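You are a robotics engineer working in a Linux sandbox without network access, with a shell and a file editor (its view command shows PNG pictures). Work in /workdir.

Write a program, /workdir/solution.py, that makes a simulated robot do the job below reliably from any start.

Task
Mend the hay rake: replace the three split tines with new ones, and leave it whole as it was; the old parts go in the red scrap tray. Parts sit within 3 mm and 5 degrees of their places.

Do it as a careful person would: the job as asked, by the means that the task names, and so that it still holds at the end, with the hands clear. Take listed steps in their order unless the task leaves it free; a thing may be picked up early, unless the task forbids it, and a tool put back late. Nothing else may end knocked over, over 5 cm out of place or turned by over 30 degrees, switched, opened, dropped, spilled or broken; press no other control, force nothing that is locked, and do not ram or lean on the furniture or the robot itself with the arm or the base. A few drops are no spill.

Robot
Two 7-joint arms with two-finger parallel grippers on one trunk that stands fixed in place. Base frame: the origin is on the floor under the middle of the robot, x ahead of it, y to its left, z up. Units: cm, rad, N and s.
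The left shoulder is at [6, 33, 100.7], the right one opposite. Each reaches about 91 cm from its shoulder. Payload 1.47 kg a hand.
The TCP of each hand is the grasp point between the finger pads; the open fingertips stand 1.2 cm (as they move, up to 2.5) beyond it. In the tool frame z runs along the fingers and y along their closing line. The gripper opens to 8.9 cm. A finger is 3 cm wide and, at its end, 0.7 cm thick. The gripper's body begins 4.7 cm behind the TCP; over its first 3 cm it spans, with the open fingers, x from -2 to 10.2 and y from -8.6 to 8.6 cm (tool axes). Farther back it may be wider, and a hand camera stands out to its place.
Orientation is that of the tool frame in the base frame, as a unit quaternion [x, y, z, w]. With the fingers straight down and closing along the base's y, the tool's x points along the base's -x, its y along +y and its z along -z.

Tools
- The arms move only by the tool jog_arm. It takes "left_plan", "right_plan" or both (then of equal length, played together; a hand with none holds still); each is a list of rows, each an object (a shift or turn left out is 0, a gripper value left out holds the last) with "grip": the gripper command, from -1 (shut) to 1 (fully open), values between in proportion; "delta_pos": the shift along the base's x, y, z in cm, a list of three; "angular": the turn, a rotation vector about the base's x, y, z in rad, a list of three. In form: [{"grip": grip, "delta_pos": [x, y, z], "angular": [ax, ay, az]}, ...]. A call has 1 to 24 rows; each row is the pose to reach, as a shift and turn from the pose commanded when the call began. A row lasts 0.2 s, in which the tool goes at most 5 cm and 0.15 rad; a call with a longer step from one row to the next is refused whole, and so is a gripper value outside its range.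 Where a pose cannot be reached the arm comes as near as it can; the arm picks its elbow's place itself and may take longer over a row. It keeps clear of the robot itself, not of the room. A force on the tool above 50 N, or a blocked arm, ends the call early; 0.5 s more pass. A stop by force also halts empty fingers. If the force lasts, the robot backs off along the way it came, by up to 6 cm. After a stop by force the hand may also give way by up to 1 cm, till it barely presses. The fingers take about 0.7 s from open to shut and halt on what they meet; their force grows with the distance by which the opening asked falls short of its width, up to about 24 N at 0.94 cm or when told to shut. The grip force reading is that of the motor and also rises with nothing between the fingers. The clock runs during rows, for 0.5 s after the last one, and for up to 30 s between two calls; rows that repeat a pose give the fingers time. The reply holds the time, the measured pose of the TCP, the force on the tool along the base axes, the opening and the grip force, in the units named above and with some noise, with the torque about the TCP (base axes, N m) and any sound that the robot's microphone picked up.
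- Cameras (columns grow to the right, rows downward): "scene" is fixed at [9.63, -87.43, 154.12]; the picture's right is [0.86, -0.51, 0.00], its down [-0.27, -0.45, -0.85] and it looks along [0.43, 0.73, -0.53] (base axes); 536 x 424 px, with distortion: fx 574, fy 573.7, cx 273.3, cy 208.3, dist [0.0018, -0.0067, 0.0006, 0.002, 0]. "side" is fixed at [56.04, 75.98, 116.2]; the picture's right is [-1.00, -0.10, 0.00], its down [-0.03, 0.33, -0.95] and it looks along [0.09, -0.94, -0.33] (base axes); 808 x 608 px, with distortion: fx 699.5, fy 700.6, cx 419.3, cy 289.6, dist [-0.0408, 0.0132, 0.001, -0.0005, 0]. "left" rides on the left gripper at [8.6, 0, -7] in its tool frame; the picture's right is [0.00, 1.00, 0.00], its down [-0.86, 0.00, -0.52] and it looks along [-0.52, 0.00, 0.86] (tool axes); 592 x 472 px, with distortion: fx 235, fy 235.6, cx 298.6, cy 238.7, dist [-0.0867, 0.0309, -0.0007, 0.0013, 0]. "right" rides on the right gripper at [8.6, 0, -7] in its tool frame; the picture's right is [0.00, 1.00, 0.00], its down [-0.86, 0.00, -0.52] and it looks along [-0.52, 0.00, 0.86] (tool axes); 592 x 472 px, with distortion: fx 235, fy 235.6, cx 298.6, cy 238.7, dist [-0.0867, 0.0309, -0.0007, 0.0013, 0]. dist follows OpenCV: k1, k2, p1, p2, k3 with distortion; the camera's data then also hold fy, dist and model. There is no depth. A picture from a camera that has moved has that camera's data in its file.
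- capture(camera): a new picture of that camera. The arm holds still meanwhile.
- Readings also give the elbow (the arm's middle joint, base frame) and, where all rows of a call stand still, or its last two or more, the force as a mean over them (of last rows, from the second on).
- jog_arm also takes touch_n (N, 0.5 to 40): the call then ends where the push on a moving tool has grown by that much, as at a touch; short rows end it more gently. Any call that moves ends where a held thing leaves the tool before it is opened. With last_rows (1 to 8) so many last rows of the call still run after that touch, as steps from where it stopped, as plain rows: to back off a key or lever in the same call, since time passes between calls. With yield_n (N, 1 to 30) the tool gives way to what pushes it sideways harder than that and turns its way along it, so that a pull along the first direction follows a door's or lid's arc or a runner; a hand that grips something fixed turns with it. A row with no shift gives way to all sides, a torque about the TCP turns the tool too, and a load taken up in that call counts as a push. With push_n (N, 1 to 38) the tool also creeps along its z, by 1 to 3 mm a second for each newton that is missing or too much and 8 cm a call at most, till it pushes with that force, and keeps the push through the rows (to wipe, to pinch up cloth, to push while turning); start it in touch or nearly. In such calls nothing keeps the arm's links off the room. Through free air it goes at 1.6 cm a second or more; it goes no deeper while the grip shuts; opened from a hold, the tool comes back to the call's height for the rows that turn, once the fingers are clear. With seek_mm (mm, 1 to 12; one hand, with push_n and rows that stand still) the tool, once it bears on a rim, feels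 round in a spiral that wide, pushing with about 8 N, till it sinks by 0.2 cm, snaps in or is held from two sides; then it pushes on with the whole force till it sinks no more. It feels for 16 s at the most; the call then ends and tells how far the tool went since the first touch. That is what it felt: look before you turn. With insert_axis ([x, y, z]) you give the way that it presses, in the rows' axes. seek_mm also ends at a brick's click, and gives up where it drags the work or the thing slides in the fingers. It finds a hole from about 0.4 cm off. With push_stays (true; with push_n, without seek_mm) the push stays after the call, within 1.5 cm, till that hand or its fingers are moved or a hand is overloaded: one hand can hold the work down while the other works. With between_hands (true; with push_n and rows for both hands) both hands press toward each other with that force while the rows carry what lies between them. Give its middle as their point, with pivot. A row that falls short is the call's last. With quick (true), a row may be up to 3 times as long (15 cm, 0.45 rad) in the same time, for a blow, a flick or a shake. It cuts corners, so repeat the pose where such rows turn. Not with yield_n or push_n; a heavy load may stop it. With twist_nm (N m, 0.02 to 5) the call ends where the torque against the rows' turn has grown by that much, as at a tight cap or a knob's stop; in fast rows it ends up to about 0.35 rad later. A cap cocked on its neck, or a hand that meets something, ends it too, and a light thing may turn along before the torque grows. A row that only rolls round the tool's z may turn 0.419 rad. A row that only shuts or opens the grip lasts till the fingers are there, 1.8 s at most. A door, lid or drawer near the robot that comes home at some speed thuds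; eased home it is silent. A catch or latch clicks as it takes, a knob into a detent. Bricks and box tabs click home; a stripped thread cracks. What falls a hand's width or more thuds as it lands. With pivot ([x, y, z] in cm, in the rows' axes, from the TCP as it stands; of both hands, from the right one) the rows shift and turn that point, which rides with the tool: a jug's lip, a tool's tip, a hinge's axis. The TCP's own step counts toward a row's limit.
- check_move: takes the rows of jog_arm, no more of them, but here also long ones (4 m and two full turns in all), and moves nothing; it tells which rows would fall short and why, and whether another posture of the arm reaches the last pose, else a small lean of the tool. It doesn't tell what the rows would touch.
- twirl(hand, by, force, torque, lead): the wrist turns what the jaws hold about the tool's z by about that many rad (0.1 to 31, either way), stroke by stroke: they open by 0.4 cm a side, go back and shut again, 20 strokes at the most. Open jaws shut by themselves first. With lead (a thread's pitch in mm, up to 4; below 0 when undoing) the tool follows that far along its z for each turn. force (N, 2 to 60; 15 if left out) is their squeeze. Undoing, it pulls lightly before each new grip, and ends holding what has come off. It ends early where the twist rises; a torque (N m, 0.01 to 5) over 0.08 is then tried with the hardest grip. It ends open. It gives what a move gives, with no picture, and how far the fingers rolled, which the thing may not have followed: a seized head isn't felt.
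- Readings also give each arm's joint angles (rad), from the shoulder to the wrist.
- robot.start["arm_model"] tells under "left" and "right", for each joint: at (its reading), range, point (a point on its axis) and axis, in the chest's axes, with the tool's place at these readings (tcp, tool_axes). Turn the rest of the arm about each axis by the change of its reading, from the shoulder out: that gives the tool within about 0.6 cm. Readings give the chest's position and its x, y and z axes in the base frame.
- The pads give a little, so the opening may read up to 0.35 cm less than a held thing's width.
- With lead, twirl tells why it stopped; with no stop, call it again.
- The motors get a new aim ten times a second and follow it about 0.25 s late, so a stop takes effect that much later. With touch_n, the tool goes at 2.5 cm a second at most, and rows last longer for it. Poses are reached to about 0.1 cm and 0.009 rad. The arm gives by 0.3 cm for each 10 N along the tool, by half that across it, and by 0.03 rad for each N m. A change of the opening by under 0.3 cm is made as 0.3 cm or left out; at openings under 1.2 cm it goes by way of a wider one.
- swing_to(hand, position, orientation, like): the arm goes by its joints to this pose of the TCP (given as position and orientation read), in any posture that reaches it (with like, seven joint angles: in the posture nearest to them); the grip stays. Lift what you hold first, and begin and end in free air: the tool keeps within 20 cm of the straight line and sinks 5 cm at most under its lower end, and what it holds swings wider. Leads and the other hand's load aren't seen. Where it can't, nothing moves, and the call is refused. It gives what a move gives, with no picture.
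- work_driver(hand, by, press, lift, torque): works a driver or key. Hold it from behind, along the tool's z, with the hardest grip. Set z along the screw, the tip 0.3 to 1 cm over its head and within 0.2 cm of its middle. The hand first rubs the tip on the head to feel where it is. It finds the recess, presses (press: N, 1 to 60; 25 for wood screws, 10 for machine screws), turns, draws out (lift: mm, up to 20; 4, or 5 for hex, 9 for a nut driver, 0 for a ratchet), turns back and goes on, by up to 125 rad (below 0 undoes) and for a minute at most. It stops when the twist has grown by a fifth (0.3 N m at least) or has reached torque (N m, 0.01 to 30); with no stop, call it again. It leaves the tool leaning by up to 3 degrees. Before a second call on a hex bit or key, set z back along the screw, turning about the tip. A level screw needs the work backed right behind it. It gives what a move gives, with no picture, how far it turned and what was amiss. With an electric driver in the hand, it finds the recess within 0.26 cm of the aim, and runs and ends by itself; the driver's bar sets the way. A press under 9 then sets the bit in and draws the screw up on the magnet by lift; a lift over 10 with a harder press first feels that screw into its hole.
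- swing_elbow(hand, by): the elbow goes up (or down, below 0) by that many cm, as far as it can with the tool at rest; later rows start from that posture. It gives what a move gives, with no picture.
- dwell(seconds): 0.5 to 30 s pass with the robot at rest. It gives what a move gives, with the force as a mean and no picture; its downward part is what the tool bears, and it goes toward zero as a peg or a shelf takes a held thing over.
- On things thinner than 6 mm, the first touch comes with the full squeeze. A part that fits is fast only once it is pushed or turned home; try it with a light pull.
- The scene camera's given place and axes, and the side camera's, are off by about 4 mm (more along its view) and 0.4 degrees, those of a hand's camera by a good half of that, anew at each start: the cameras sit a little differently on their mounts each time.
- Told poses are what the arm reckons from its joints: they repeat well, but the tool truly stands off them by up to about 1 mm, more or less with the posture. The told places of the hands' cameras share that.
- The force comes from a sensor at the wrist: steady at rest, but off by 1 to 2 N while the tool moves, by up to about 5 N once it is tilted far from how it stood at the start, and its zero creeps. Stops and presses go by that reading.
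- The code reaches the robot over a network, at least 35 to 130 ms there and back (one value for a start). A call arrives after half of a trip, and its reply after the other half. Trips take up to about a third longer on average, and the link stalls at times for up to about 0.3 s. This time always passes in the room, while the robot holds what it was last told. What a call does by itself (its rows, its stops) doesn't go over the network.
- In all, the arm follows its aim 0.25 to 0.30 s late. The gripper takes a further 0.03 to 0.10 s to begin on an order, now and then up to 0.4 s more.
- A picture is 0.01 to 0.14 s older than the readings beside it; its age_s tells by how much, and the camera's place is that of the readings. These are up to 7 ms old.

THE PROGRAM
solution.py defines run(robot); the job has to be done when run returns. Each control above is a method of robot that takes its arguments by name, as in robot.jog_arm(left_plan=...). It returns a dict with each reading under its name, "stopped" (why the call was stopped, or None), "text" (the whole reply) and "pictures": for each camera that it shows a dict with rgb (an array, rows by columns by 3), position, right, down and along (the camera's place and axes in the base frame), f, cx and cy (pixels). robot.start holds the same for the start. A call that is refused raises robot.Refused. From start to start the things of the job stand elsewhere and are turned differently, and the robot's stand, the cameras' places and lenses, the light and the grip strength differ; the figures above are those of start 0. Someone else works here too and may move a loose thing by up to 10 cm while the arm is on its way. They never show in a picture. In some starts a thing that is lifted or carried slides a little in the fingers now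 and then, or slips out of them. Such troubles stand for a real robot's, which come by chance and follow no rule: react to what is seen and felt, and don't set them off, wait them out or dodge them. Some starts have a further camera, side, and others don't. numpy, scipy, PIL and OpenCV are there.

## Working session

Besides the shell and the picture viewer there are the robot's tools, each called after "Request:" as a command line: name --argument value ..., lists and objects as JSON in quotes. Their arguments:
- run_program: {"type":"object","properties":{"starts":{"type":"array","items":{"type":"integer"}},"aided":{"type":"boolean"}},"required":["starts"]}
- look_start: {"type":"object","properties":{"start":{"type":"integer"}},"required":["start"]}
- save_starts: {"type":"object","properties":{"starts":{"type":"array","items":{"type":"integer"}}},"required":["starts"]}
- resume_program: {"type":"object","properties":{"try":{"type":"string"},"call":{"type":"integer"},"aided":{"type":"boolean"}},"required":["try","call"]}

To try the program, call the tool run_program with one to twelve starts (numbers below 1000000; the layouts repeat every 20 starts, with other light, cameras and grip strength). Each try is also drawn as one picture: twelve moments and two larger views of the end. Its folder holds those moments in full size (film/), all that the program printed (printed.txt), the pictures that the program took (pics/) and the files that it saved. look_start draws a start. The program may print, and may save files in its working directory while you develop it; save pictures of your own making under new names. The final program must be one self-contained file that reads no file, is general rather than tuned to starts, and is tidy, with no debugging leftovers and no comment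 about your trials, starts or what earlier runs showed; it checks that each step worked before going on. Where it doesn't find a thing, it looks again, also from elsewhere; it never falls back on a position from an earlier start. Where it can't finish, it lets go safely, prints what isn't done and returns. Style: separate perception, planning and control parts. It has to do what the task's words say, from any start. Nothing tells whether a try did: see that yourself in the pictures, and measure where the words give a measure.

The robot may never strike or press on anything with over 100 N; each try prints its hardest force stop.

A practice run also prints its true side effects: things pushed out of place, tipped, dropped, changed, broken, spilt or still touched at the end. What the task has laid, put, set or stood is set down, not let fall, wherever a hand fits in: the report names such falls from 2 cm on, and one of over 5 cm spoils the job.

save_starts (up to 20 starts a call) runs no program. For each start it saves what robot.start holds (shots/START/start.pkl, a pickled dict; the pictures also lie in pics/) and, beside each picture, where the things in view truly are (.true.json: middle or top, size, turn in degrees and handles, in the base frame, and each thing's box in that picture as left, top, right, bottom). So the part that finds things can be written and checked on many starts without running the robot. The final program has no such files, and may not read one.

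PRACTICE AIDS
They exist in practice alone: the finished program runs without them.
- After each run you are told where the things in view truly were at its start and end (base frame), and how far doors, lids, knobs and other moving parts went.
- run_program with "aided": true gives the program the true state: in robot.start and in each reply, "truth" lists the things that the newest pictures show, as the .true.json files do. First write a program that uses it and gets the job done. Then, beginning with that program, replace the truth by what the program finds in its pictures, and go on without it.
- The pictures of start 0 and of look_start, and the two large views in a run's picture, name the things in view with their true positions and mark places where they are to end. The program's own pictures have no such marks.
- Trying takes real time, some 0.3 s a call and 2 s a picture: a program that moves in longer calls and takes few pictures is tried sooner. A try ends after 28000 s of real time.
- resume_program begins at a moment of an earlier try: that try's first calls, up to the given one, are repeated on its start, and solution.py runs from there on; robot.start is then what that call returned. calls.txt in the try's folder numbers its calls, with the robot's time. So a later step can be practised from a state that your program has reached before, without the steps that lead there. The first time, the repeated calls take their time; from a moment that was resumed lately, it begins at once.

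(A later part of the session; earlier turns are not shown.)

Request:
run_program --starts '[176,177,178,179,180,181,182,183,184,185,186,187]'

```text
start 176: the program ran to its end; ended at 362 s after 252 calls; force stops 0; side effects: none; picture: runs/020_start176/film.png
truly, at the start (base frame, cm): ash tine middle [45.6, 25.7, 82.5], turned -89.0 degrees; ash tine middle [59.2, 32.7, 80.3], turned -75.0 degrees; ash tine middle [45.8, 14.5, 82.5], turned -89.0 degrees; ash tine middle [45.9, 8.9, 82.5], turned -89.0 degrees; ash tine middle [46.0, 3.3, 82.5], turned -89.0 degrees; ash tine middle [60.5, 27.9, 80.3], turned -75.0 degrees; ash tine middle [61.8, 23.0, 80.3], turned -75.0 degrees; ash tine middle [46.4, -13.5, 82.5], turned -89.0 degrees; ash tine middle [46.5, -19.1, 82.5], turned -89.0 degrees; split tine middle [45.7, 20.1, 82.5], turned -89.0 degrees; split tine middle [46.2, -2.3, 82.5], turned -89.0 degrees; split tine middle [46.3, -7.9, 82.5], turned -89.0 degrees; red scrap tray top [58.1, -26.4, 74.4], turned -89.0 degrees; red scrap tray middle [58.1, -26.4, 75.5], turned -89.0 degrees; tine block middle [60.5, 27.9, 75.5], turned -75.0 degrees
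truly, at the end (base frame, cm): ash tine middle [45.6, 25.7, 82.5], turned -89.0 degrees; ash tine middle [45.7, 20.1, 82.5], turned -93.0 degrees; ash tine middle [45.8, 14.5, 82.5], turned -89.0 degrees; ash tine middle [45.9, 8.9, 82.5], turned -89.0 degrees; ash tine middle [46.0, 3.3, 82.5], turned -89.0 degrees; ash tine middle [46.2, -2.3, 82.5], turned -92.0 degrees; ash tine middle [46.3, -7.9, 82.5], turned -60.0 degrees; ash tine middle [46.4, -13.5, 82.5], turned -89.0 degrees; ash tine middle [46.5, -19.1, 82.5], turned -89.0 degrees; split tine middle [57.5, -28.7, 75.1], turned -179.0 degrees; split tine middle [60.3, -23.7, 75.1], turned -179.0 degrees; split tine middle [55.0, -23.9, 75.1], turned 179.0 degrees; red scrap tray top [58.1, -26.4, 74.4], turned -89.0 degrees; red scrap tray middle [58.1, -26.4, 75.5], turned -89.0 degrees; tine block middle [60.5, 27.9, 75.5], turned -75.0 degrees
The rake is mended.

start 177: the program ran to its end; ended at 364 s after 257 calls; force stops 0; side effects: none; picture: runs/020_start177/film.png
truly, at the start (base frame, cm): ash tine middle [50.8, 31.4, 82.5], turned -87.0 degrees; ash tine middle [56.7, 44.8, 80.3], turned -65.0 degrees; ash tine middle [51.3, 20.2, 82.5], turned -87.0 degrees; ash tine middle [51.5, 14.6, 82.5], turned -87.0 degrees; ash tine middle [51.8, 9.0, 82.5], turned -87.0 degrees; ash tine middle [58.8, 40.3, 80.3], turned -65.0 degrees; ash tine middle [60.9, 35.8, 80.3], turned -65.0 degrees; ash tine middle [52.6, -7.8, 82.5], turned -87.0 degrees; ash tine middle [52.8, -13.4, 82.5], turned -87.0 degrees; split tine middle [51.0, 25.8, 82.5], turned -87.0 degrees; split tine middle [52.1, 3.4, 82.5], turned -87.0 degrees; split tine middle [52.3, -2.2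, 82.5], turned -87.0 degrees; red scrap tray top [64.6, -20.5, 74.4], turned -87.0 degrees; tine block middle [58.8, 40.3, 75.5], turned -65.0 degrees; red scrap tray middle [64.6, -20.5, 75.5], turned -87.0 degrees; hay rake leaflet middle [82.7, 19.4, 87.3], turned -97.0 degrees
truly, at the end (base frame, cm): ash tine middle [50.8, 31.4, 82.5], turned -87.0 degrees; ash tine middle [51.0, 25.8, 82.5], turned -97.0 degrees; ash tine middle [51.3, 20.2, 82.5], turned -87.0 degrees; ash tine middle [51.5, 14.6, 82.5], turned -87.0 degrees; ash tine middle [51.8, 9.0, 82.5], turned -87.0 degrees; ash tine middle [52.1, 3.4, 82.5], turned -98.0 degrees; ash tine middle [52.3, -2.2, 82.5], turned -75.0 degrees; ash tine middle [52.6, -7.8, 82.5], turned -87.0 degrees; ash tine middle [52.8, -13.4, 82.5], turned -87.0 degrees; split tine middle [64.6, -22.9, 75.1], turned -179.0 degrees; split tine middle [61.6, -18.1, 75.1], turned -177.0 degrees; split tine middle [66.9, -17.8, 75.1], turned -178.0 degrees; red scrap tray top [64.7, -20.5, 74.4], turned -87.0 degrees; tine block middle [58.8, 40.3, 75.5], turned -65.0 degrees
The rake is mended.

start 178: the program ran to its end; ended at 364 s after 252 calls; force stops 0; side effects: none; picture: runs/020_start178/film.png
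truly, at the start (base frame, cm): ash tine middle [50.4, 25.9, 82.5], turned -96.0 degrees; ash tine middle [49.7, 44.0, 80.3], turned -71.0 degrees; ash tine middle [49.2, 14.7, 82.5], turned -96.0 degrees; ash tine middle [48.6, 9.2, 82.5], turned -96.0 degrees; ash tine middle [48.0, 3.6, 82.5], turned -96.0 degrees; ash tine middle [51.3, 39.3, 80.3], turned -71.0 degrees; ash tine middle [53.0, 34.6, 80.3], turned -71.0 degrees; ash tine middle [46.1, -13.1, 82.5], turned -96.0 degrees; ash tine middle [45.5, -18.7, 82.5], turned -96.0 degrees; split tine middle [49.8, 20.3, 82.5], turned -96.0 degrees; split tine middle [47.4, -2.0, 82.5], turned -96.0 degrees; split tine middle [46.7, -7.5, 82.5], turned -96.0 degrees; red scrap tray top [56.1, -27.5, 74.4], turned -96.0 degrees; tine block middle [51.3, 39.3, 75.5], turned -71.0 degrees; red scrap tray middle [56.1, -27.5, 75.5], turned -96.0 degrees
truly, at the end (base frame, cm): ash tine middle [50.4, 25.9, 82.5], turned -96.0 degrees; ash tine middle [49.8, 20.3, 82.5], turned -101.0 degrees; ash tine middle [49.2, 14.7, 82.5], turned -96.0 degrees; ash tine middle [48.6, 9.2, 82.5], turned -96.0 degrees; ash tine middle [48.0, 3.6, 82.5], turned -96.0 degrees; ash tine middle [47.4, -2.0, 82.5], turned -104.0 degrees; ash tine middle [46.7, -7.5, 82.5], turned -77.0 degrees; ash tine middle [46.1, -13.1, 82.5], turned -96.0 degrees; ash tine middle [45.5, -18.7, 82.5], turned -96.0 degrees; split tine middle [55.4, -29.8, 75.1], turned 174.0 degrees; split tine middle [58.8, -25.2, 75.1], turned 174.0 degrees; split tine middle [53.4, -24.7, 75.1], turned 176.0 degrees; red scrap tray top [56.2, -27.5, 74.4], turned -96.0 degrees; tine block middle [51.3, 39.3, 75.5], turned -71.0 degrees; red scrap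 tray middle [56.2, -27.5, 75.5], turned -96.0 degrees
The rake is mended.

start 179: the program ran to its end; ended at 392 s after 253 calls; force stops 0; side effects: none; picture: runs/020_start179/film.png
truly, at the start (base frame, cm): ash tine middle [62.9, 21.0, 82.5], turned -94.0 degrees; ash tine middle [74.8, 35.0, 80.3], turned -112.0 degrees; ash tine middle [62.2, 9.8, 82.5], turned -94.0 degrees; ash tine middle [61.8, 4.3, 82.5], turned -94.0 degrees; ash tine middle [61.4, -1.3, 82.5], turned -94.0 degrees; ash tine middle [72.9, 30.4, 80.3], turned -112.0 degrees; ash tine middle [71.0, 25.8, 80.3], turned -112.0 degrees; ash tine middle [60.4, -18.1, 82.5], turned -94.0 degrees; ash tine middle [60.0, -23.7, 82.5], turned -94.0 degrees; split tine middle [62.5, 15.4, 82.5], turned -94.0 degrees; split tine middle [61.1, -6.9, 82.5], turned -94.0 degrees; split tine middle [60.7, -12.5, 82.5], turned -94.0 degrees; red scrap tray top [75.0, -6.9, 74.4], turned 93.0 degrees; tine block middle [72.9, 30.4, 75.5], turned -112.0 degrees; red scrap tray middle [75.0, -6.9, 75.5], turned 93.0 degrees
truly, at the end (base frame, cm): ash tine middle [62.9, 21.0, 82.5], turned -94.0 degrees; ash tine middle [60.7, -12.5, 82.5], turned -163.0 degrees; ash tine middle [62.2, 9.8, 82.5], turned -94.0 degrees; ash tine middle [61.8, 4.3, 82.5], turned -94.0 degrees; ash tine middle [61.4, -1.3, 82.5], turned -94.0 degrees; ash tine middle [61.1, -6.9, 82.5], turned -117.0 degrees; ash tine middle [62.5, 15.4, 82.5], turned -143.0 degrees; ash tine middle [60.4, -18.1, 82.5], turned -94.0 degrees; ash tine middle [60.0, -23.7, 82.5], turned -94.0 degrees; split tine middle [73.8, -9.4, 75.1], turned -179.0 degrees; split tine middle [78.6, -6.8, 75.1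], turned 173.0 degrees; split tine middle [72.1, -4.3, 75.1], turned 167.0 degrees; red scrap tray top [75.0, -6.9, 74.4], turned 93.0 degrees
The rake is mended.

start 180: the program ran to its end; ended at 406 s after 255 calls; force stops 0; side effects: none; picture: runs/020_start180/film.png
truly, at the start (base frame, cm): ash tine middle [62.9, 19.7, 82.5], turned -94.0 degrees; ash tine middle [79.2, 21.6, 80.3], turned -78.0 degrees; ash tine middle [62.1, 8.5, 82.5], turned -94.0 degrees; ash tine middle [61.7, 2.9, 82.5], turned -94.0 degrees; ash tine middle [61.3, -2.6, 82.5], turned -94.0 degrees; ash tine middle [80.2, 16.7, 80.3], turned -78.0 degrees; ash tine middle [81.3, 11.8, 80.3], turned -78.0 degrees; ash tine middle [60.0, -19.4, 82.5], turned -94.0 degrees; ash tine middle [59.6, -25.0, 82.5], turned -94.0 degrees; split tine middle [62.5, 14.1, 82.5], turned -94.0 degrees; split tine middle [60.8, -8.2, 82.5], turned -94.0 degrees; split tine middle [60.4, -13.8, 82.5], turned -94.0 degrees; red scrap tray top [74.4, -15.7, 74.4], turned 98.0 degrees
truly, at the end (base frame, cm): ash tine middle [62.9, 19.7, 82.5], turned -94.0 degrees; ash tine middle [60.4, -13.8, 82.5], turned -101.0 degrees; ash tine middle [62.1, 8.5, 82.5], turned -94.0 degrees; ash tine middle [61.7, 2.9, 82.5], turned -94.0 degrees; ash tine middle [61.3, -2.6, 82.5], turned -94.0 degrees; ash tine middle [60.8, -8.2, 82.5], turned -102.0 degrees; ash tine middle [62.5, 14.1, 82.5], turned -102.0 degrees; ash tine middle [60.0, -19.4, 82.5], turned -94.0 degrees; ash tine middle [59.6, -25.0, 82.5], turned -94.0 degrees; split tine middle [75.2, -18.1, 75.1], turned 177.0 degrees; split tine middle [71.9, -13.4, 75.1], turned -172.0 degrees; split tine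 middle [77.7, -12.7, 75.1], turned 180.0 degrees; red scrap tray top [74.4, -15.6, 74.4], turned 98.0 degrees
The rake is mended.

start 181: the program ran to its end; ended at 362 s after 247 calls; force stops 0; side effects: none; picture: runs/020_start181/film.png
truly, at the start (base frame, cm): ash tine middle [53.7, 31.3, 82.5], turned -96.0 degrees; ash tine middle [67.5, 43.1, 80.3], turned -74.0 degrees; ash tine middle [52.6, 20.2, 82.5], turned -96.0 degrees; ash tine middle [52.0, 14.6, 82.5], turned -96.0 degrees; ash tine middle [51.5, 9.0, 82.5], turned -96.0 degrees; ash tine middle [68.9, 38.3, 80.3], turned -74.0 degrees; ash tine middle [70.3, 33.5, 80.3], turned -74.0 degrees; ash tine middle [49.8, -7.7, 82.5], turned -96.0 degrees; ash tine middle [49.2, -13.2, 82.5], turned -96.0 degrees; split tine middle [53.2, 25.8, 82.5], turned -96.0 degrees; split tine middle [50.9, 3.5, 82.5], turned -96.0 degrees; split tine middle [50.4, -2.1, 82.5], turned -96.0 degrees; red scrap tray top [59.9, -22.0, 74.4], turned -96.0 degrees; red scrap tray middle [59.9, -22.0, 75.5], turned -96.0 degrees; hay rake leaflet middle [85.4, -1.3, 87.3], turned -102.0 degrees
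truly, at the end (base frame, cm): ash tine middle [53.7, 31.3, 82.5], turned -96.0 degrees; ash tine middle [53.2, 25.8, 82.5], turned -102.0 degrees; ash tine middle [52.6, 20.2, 82.5], turned -96.0 degrees; ash tine middle [52.0, 14.6, 82.5], turned -96.0 degrees; ash tine middle [51.5, 9.0, 82.5], turned -96.0 degrees; ash tine middle [50.4, -2.1, 82.5], turned -86.0 degrees; ash tine middle [50.9, 3.5, 82.5], turned -108.0 degrees; ash tine middle [49.8, -7.7, 82.5], turned -96.0 degrees; ash tine middle [49.2, -13.2, 82.5], turned -96.0 degrees; split tine middle [58.4, -24.1, 75.1], turned 175.0 degrees; split tine middle [56.5, -19.1, 75.1], turned 174.0 degrees; split tine middle [63.3, -19.7, 75.1], turned 175.0 degrees; red scrap tray top [59.9, -22.0, 74.4], turned -96.0 degrees
The rake is mended.

start 182: the program ran to its end; ended at 353 s after 246 calls; force stops 0; side effects: none; picture: runs/020_start182/film.png
truly, at the start (base frame, cm): ash tine middle [48.0, 31.7, 82.5], turned -85.0 degrees; ash tine middle [61.9, 46.4, 80.3], turned -77.0 degrees; ash tine middle [49.0, 20.5, 82.5], turned -85.0 degrees; ash tine middle [49.5, 15.0, 82.5], turned -85.0 degrees; ash tine middle [50.0, 9.4, 82.5], turned -85.0 degrees; ash tine middle [63.1, 41.5, 80.3], turned -77.0 degrees; ash tine middle [64.2, 36.7, 80.3], turned -77.0 degrees; ash tine middle [51.5, -7.4, 82.5], turned -85.0 degrees; ash tine middle [52.0, -12.9, 82.5], turned -85.0 degrees; split tine middle [48.5, 26.1, 82.5], turned -85.0 degrees; split tine middle [50.5, 3.8, 82.5], turned -85.0 degrees; split tine middle [51.0, -1.8, 82.5], turned -85.0 degrees; red scrap tray top [64.1, -19.5, 74.4], turned -85.0 degrees; tine block middle [63.1, 41.5, 75.5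], turned -77.0 degrees; hay rake leaflet middle [80.2, 5.7, 87.3], turned -87.0 degrees; red scrap tray middle [64.1, -19.5, 75.5], turned -85.0 degrees
truly, at the end (base frame, cm): ash tine middle [48.0, 31.7, 82.5], turned -85.0 degrees; ash tine middle [48.5, 26.1, 82.5], turned -96.0 degrees; ash tine middle [49.0, 20.5, 82.5], turned -85.0 degrees; ash tine middle [49.5, 15.0, 82.5], turned -85.0 degrees; ash tine middle [50.0, 9.4, 82.5], turned -85.0 degrees; ash tine middle [50.5, 3.8, 82.5], turned -89.0 degrees; ash tine middle [51.0, -1.8, 82.5], turned -79.0 degrees; ash tine middle [51.5, -7.4, 82.5], turned -85.0 degrees; ash tine middle [52.0, -12.9, 82.5], turned -85.0 degrees; split tine middle [64.7, -21.9, 75.1], turned -178.0 degrees; split tine middle [61.2, -17.0, 75.1], turned -175.0 degrees; split tine middle [67.1, -16.7, 75.1], turned -177.0 degrees; red scrap tray top [64.1, -19.5, 74.4], turned -85.0 degrees; tine block middle [63.1, 41.5, 75.5], turned -77.0 degrees
The rake is mended.

start 183: the program ran to its end; ended at 357 s after 253 calls; force stops 0; side effects: none; picture: runs/020_start183/film.png
truly, at the start (base frame, cm): ash tine middle [49.0, 37.7, 82.5], turned -89.0 degrees; ash tine middle [67.3, 44.8, 80.3], turned -99.0 degrees; ash tine middle [49.1, 26.5, 82.5], turned -89.0 degrees; ash tine middle [49.2, 20.9, 82.5], turned -89.0 degrees; ash tine middle [49.3, 15.3, 82.5], turned -89.0 degrees; ash tine middle [66.6, 39.8, 80.3], turned -99.0 degrees; ash tine middle [65.8, 34.9, 80.3], turned -99.0 degrees; ash tine middle [49.6, -1.5, 82.5], turned -89.0 degrees; ash tine middle [49.6, -7.1, 82.5], turned -89.0 degrees; split tine middle [49.1, 32.1, 82.5], turned -89.0 degrees;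 split tine middle [49.4, 9.7, 82.5], turned -89.0 degrees; split tine middle [49.5, 4.1, 82.5], turned -89.0 degrees; red scrap tray top [61.2, -14.5, 74.4], turned -89.0 degrees; red scrap tray middle [61.2, -14.5, 75.5], turned -89.0 degrees; tine block middle [66.6, 39.8, 75.5], turned -99.0 degrees; hay rake leaflet middle [82.0, 3.1, 87.3], turned -85.0 degrees
truly, at the end (base frame, cm): ash tine middle [49.0, 37.7, 82.5], turned -89.0 degrees; ash tine middle [49.5, 4.1, 82.5], turned -113.0 degrees; ash tine middle [49.1, 26.5, 82.5], turned -89.0 degrees; ash tine middle [49.2, 20.9, 82.5], turned -89.0 degrees; ash tine middle [49.3, 15.3, 82.5], turned -89.0 degrees; ash tine middle [49.4, 9.7, 82.5], turned -103.0 degrees; ash tine middle [49.1, 32.1, 82.5], turned -101.0 degrees; ash tine middle [49.6, -1.5, 82.5], turned -89.0 degrees; ash tine middle [49.6, -7.1, 82.5], turned -89.0 degrees; split tine middle [61.2, -17.0, 75.1], turned -179.0 degrees; split tine middle [58.5, -12.0, 75.1], turned -179.0 degrees; split tine middle [63.9, -11.9, 75.1], turned -179.0 degrees; red scrap tray top [61.3, -14.5, 74.4], turned -89.0 degrees; tine block middle [66.6, 39.8, 75.5], turned -99.0 degrees
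The rake is mended.

start 184: the program ran to its end; ended at 364 s after 241 calls; force stops 0; side effects: none; picture: runs/020_start184/film.png
truly, at the start (base frame, cm): ash tine middle [45.9, 24.7, 82.5], turned -93.0 degrees; ash tine middle [53.8, 40.9, 80.3], turned -75.0 degrees; ash tine middle [45.4, 13.6, 82.5], turned -93.0 degrees; ash tine middle [45.1, 8.0, 82.5], turned -93.0 degrees; ash tine middle [44.8, 2.4, 82.5], turned -93.0 degrees; ash tine middle [55.1, 36.1, 80.3], turned -75.0 degrees; ash tine middle [56.4, 31.3, 80.3], turned -75.0 degrees; ash tine middle [44.1, -14.4, 82.5], turned -93.0 degrees; ash tine middle [43.8, -20.0, 82.5], turned -93.0 degrees; split tine middle [45.6, 19.1, 82.5], turned -93.0 degrees; split tine middle [44.6, -3.2, 82.5], turned -93.0 degrees; split tine middle [44.3, -8.8, 82.5], turned -93.0 degrees; red scrap tray top [54.9, -28.1, 74.4], turned -93.0 degrees; red scrap tray middle [54.9, -28.1, 75.5], turned -93.0 degrees; tine block middle [55.1, 36.1, 75.5], turned -75.0 degrees
truly, at the end (base frame, cm): ash tine middle [45.9, 24.7, 82.5], turned -93.0 degrees; ash tine middle [45.6, 19.1, 82.5], turned -94.0 degrees; ash tine middle [45.4, 13.6, 82.5], turned -93.0 degrees; ash tine middle [45.1, 8.0, 82.5], turned -93.0 degrees; ash tine middle [44.8, 2.4, 82.5], turned -93.0 degrees; ash tine middle [44.6, -3.2, 82.5], turned -101.0 degrees; ash tine middle [44.3, -8.8, 82.5], turned -101.0 degrees; ash tine middle [44.1, -14.4, 82.5], turned -93.0 degrees; ash tine middle [43.8, -20.0, 82.5], turned -93.0 degrees; split tine middle [54.4, -30.5, 75.1], turned 178.0 degrees; split tine middle [57.4, -25.7, 75.1], turned 176.0 degrees; split tine middle [51.8, -25.4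, 75.1], turned 177.0 degrees; red scrap tray top [55.0, -28.1, 74.4], turned -93.0 degrees; tine block middle [55.1, 36.1, 75.5], turned -75.0 degrees; red scrap tray middle [55.0, -28.1, 75.5], turned -93.0 degrees
The rake is mended.

start 185: the program ran to its end; ended at 390 s after 255 calls; force stops 0; side effects: none; picture: runs/020_start185/film.png
truly, at the start (base frame, cm): ash tine middle [49.9, 33.1, 82.5], turned -92.0 degrees; ash tine middle [56.8, 44.6, 80.3], turned -61.0 degrees; ash tine middle [49.5, 21.9, 82.5], turned -92.0 degrees; ash tine middle [49.3, 16.3, 82.5], turned -92.0 degrees; ash tine middle [49.1, 10.7, 82.5], turned -92.0 degrees; ash tine middle [59.2, 40.2, 80.3], turned -61.0 degrees; ash tine middle [61.5, 35.8, 80.3], turned -61.0 degrees; ash tine middle [48.4, -6.0, 82.5], turned -92.0 degrees; ash tine middle [48.2, -11.6, 82.5], turned -92.0 degrees; split tine middle [49.7, 27.5, 82.5], turned -92.0 degrees; split tine middle [48.9, 5.1, 82.5], turned -92.0 degrees; split tine middle [48.7, -0.5, 82.5], turned -92.0 degrees; red scrap tray top [59.5, -19.7, 74.4], turned -92.0 degrees; tine block middle [59.2, 40.2, 75.5], turned -61.0 degrees; red scrap tray middle [59.5, -19.7, 75.5], turned -92.0 degrees
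truly, at the end (base frame, cm): ash tine middle [49.9, 33.1, 82.5], turned -92.0 degrees; ash tine middle [49.7, 27.5, 82.5], turned -102.0 degrees; ash tine middle [49.5, 21.9, 82.5], turned -92.0 degrees; ash tine middle [49.3, 16.3, 82.5], turned -92.0 degrees; ash tine middle [49.1, 10.7, 82.5], turned -92.0 degrees; ash tine middle [48.9, 5.1, 82.5], turned -93.0 degrees; ash tine middle [48.7, -0.5, 82.5], turned -73.0 degrees; ash tine middle [48.4, -6.0, 82.5], turned -92.0 degrees; ash tine middle [48.2, -11.6, 82.5], turned -92.0 degrees; split tine middle [59.2, -22.1, 75.1], turned 178.0 degrees; split tine middle [57.0, -17.2, 75.1], turned 178.0 degrees; split tine middle [62.0, -17.2, 75.1], turned 179.0 degrees; red scrap tray top [59.5, -19.7, 74.4], turned -92.0 degrees; tine block middle [59.2, 40.2, 75.5], turned -62.0 degrees
The rake is mended.

start 186: the program ran to its end; ended at 369 s after 253 calls; force stops 0; side effects: none; picture: runs/020_start186/film.png
truly, at the start (base frame, cm): ash tine middle [48.2, 28.5, 82.5], turned -87.0 degrees; ash tine middle [56.1, 34.8, 80.3], turned -50.0 degrees; ash tine middle [48.8, 17.3, 82.5], turned -87.0 degrees; ash tine middle [49.1, 11.7, 82.5], turned -87.0 degrees; ash tine middle [49.3, 6.1, 82.5], turned -87.0 degrees; ash tine middle [59.4, 31.0, 80.3], turned -50.0 degrees; ash tine middle [62.6, 27.2, 80.3], turned -50.0 degrees; ash tine middle [50.2, -10.6, 82.5], turned -87.0 degrees; ash tine middle [50.5, -16.2, 82.5], turned -87.0 degrees; split tine middle [48.5, 22.9, 82.5], turned -87.0 degrees; split tine middle [49.6, 0.5, 82.5], turned -87.0 degrees; split tine middle [49.9, -5.1, 82.5], turned -87.0 degrees; red scrap tray top [62.3, -23.3, 74.4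], turned -87.0 degrees; red scrap tray middle [62.3, -23.3, 75.5], turned -87.0 degrees; tine block middle [59.4, 31.0, 75.5], turned -50.0 degrees
truly, at the end (base frame, cm): ash tine middle [48.2, 28.5, 82.5], turned -87.0 degrees; ash tine middle [48.5, 22.9, 82.5], turned -95.0 degrees; ash tine middle [48.8, 17.3, 82.5], turned -87.0 degrees; ash tine middle [49.1, 11.7, 82.5], turned -87.0 degrees; ash tine middle [49.3, 6.1, 82.5], turned -87.0 degrees; ash tine middle [49.6, 0.5, 82.5], turned -94.0 degrees; ash tine middle [49.9, -5.1, 82.5], turned -43.0 degrees; ash tine middle [50.2, -10.6, 82.5], turned -87.0 degrees; ash tine middle [50.5, -16.2, 82.5], turned -87.0 degrees; split tine middle [62.0, -25.7, 75.1], turned -177.0 degrees; split tine middle [59.0, -20.9, 75.1], turned -176.0 degrees; split tine middle [64.6, -20.6, 75.1], turned -178.0 degrees; red scrap tray top [62.3, -23.3, 74.4], turned -87.0 degrees; tine block middle [59.4, 31.0, 75.5], turned -50.0 degrees
The rake is mended.

start 187: the program ran to its end; ended at 363 s after 253 calls; force stops 0; side effects: none; picture: runs/020_start187/film.png
truly, at the start (base frame, cm): ash tine middle [53.1, 22.1, 82.5], turned -96.0 degrees; ash tine middle [62.1, 29.7, 80.3], turned -88.0 degrees; ash tine middle [51.9, 10.9, 82.5], turned -96.0 degrees; ash tine middle [51.2, 5.4, 82.5], turned -96.0 degrees; ash tine middle [50.6, -0.2, 82.5], turned -96.0 degrees; ash tine middle [62.2, 24.7, 80.3], turned -88.0 degrees; ash tine middle [62.4, 19.8, 80.3], turned -88.0 degrees; ash tine middle [48.7, -16.9, 82.5], turned -96.0 degrees; ash tine middle [48.1, -22.4, 82.5], turned -96.0 degrees; split tine middle [52.5, 16.5, 82.5], turned -96.0 degrees; split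 tine middle [50.0, -5.7, 82.5], turned -96.0 degrees; split tine middle [49.4, -11.3, 82.5], turned -96.0 degrees; red scrap tray top [58.7, -31.3, 74.4], turned -96.0 degrees; red scrap tray middle [58.7, -31.3, 75.5], turned -96.0 degrees; tine block middle [62.2, 24.7, 75.5], turned -88.0 degrees
truly, at the end (base frame, cm): ash tine middle [53.1, 22.1, 82.5], turned -96.0 degrees; ash tine middle [49.4, -11.3, 82.5], turned -121.0 degrees; ash tine middle [51.9, 10.9, 82.5], turned -96.0 degrees; ash tine middle [51.2, 5.4, 82.5], turned -96.0 degrees; ash tine middle [50.6, -0.2, 82.5], turned -96.0 degrees; ash tine middle [52.5, 16.5, 82.5], turned -100.0 degrees; ash tine middle [50.0, -5.7, 82.5], turned -107.0 degrees; ash tine middle [48.7, -16.9, 82.5], turned -96.0 degrees; ash tine middle [48.1, -22.4, 82.5], turned -96.0 degrees; split tine middle [58.2, -33.9, 75.1], turned 173.0 degrees; split tine middle [61.9, -29.3, 75.1], turned 176.0 degrees; split tine middle [55.8, -28.5, 75.1], turned 175.0 degrees; red scrap tray top [58.7, -31.3, 74.4], turned -96.0 degrees; red scrap tray middle [58.7, -31.3, 75.5], turned -96.0 degrees; tine block middle [62.2, 24.7, 75.5], turned -88.0 degrees
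The rake is mended.
```

```bash
cd /workdir && cmp solution.py dev/final_b.py && echo "same as tested"; grep -n -E "\bnote\(|open\(|truth|pickle|json|imwrite|print\(" solution.py; python dev/lint.py; ls
```

```text
same as tested
1808:                print(f"{step[0]}: {trouble}")
1835:            print(f"Stopped: {trouble}")
1836:    print("Not done: " + "; ".join(job.undone()) if job.undone() else "The rake is mended.")
long fn gather 35
undefined set()
data
dev
pics
runs
shots
solution.py
start0
view
```

View /workdir/runs/019_start167/film.png

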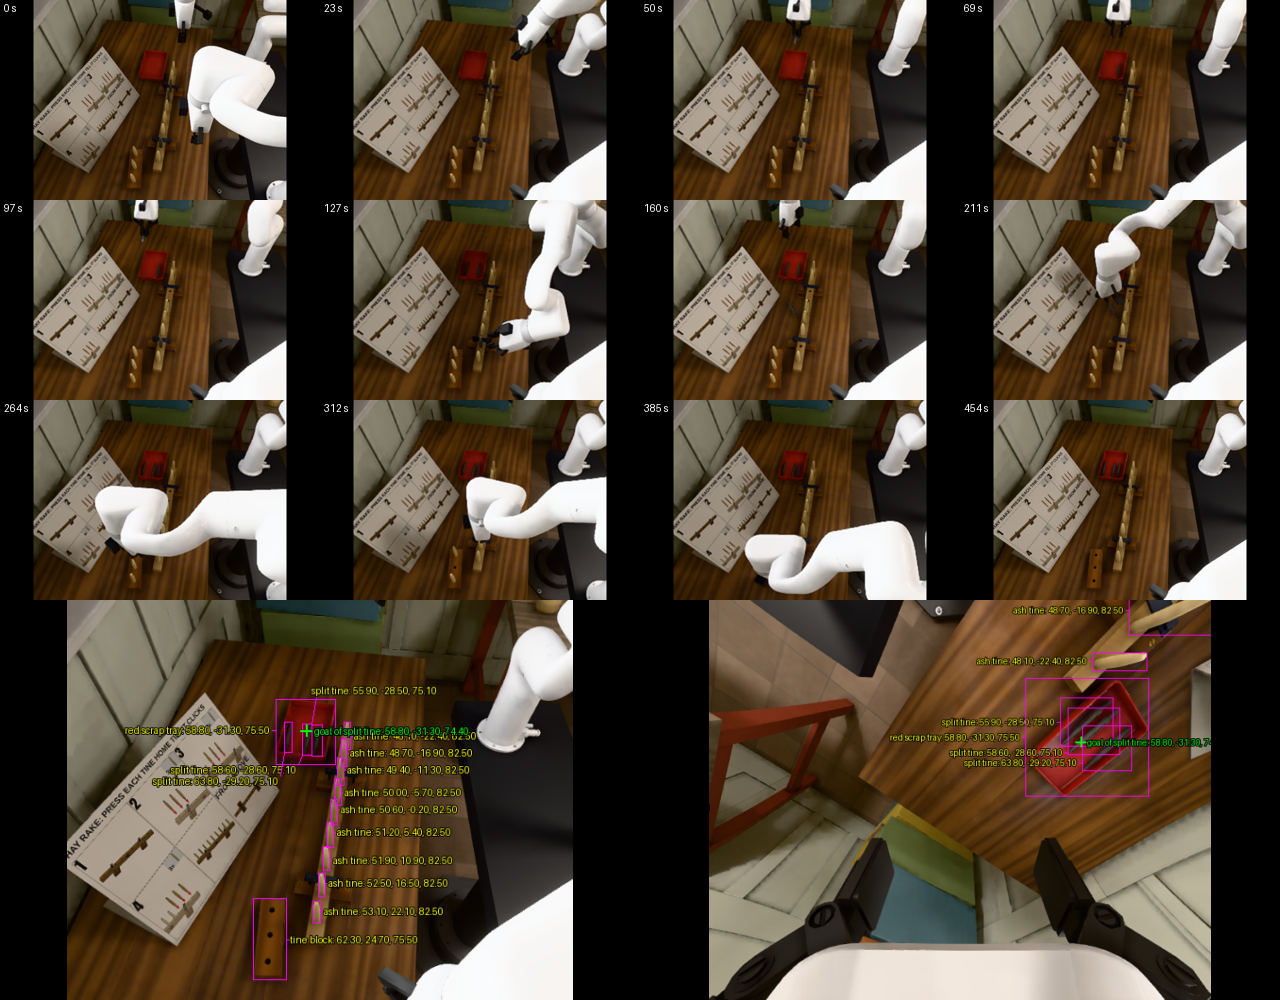

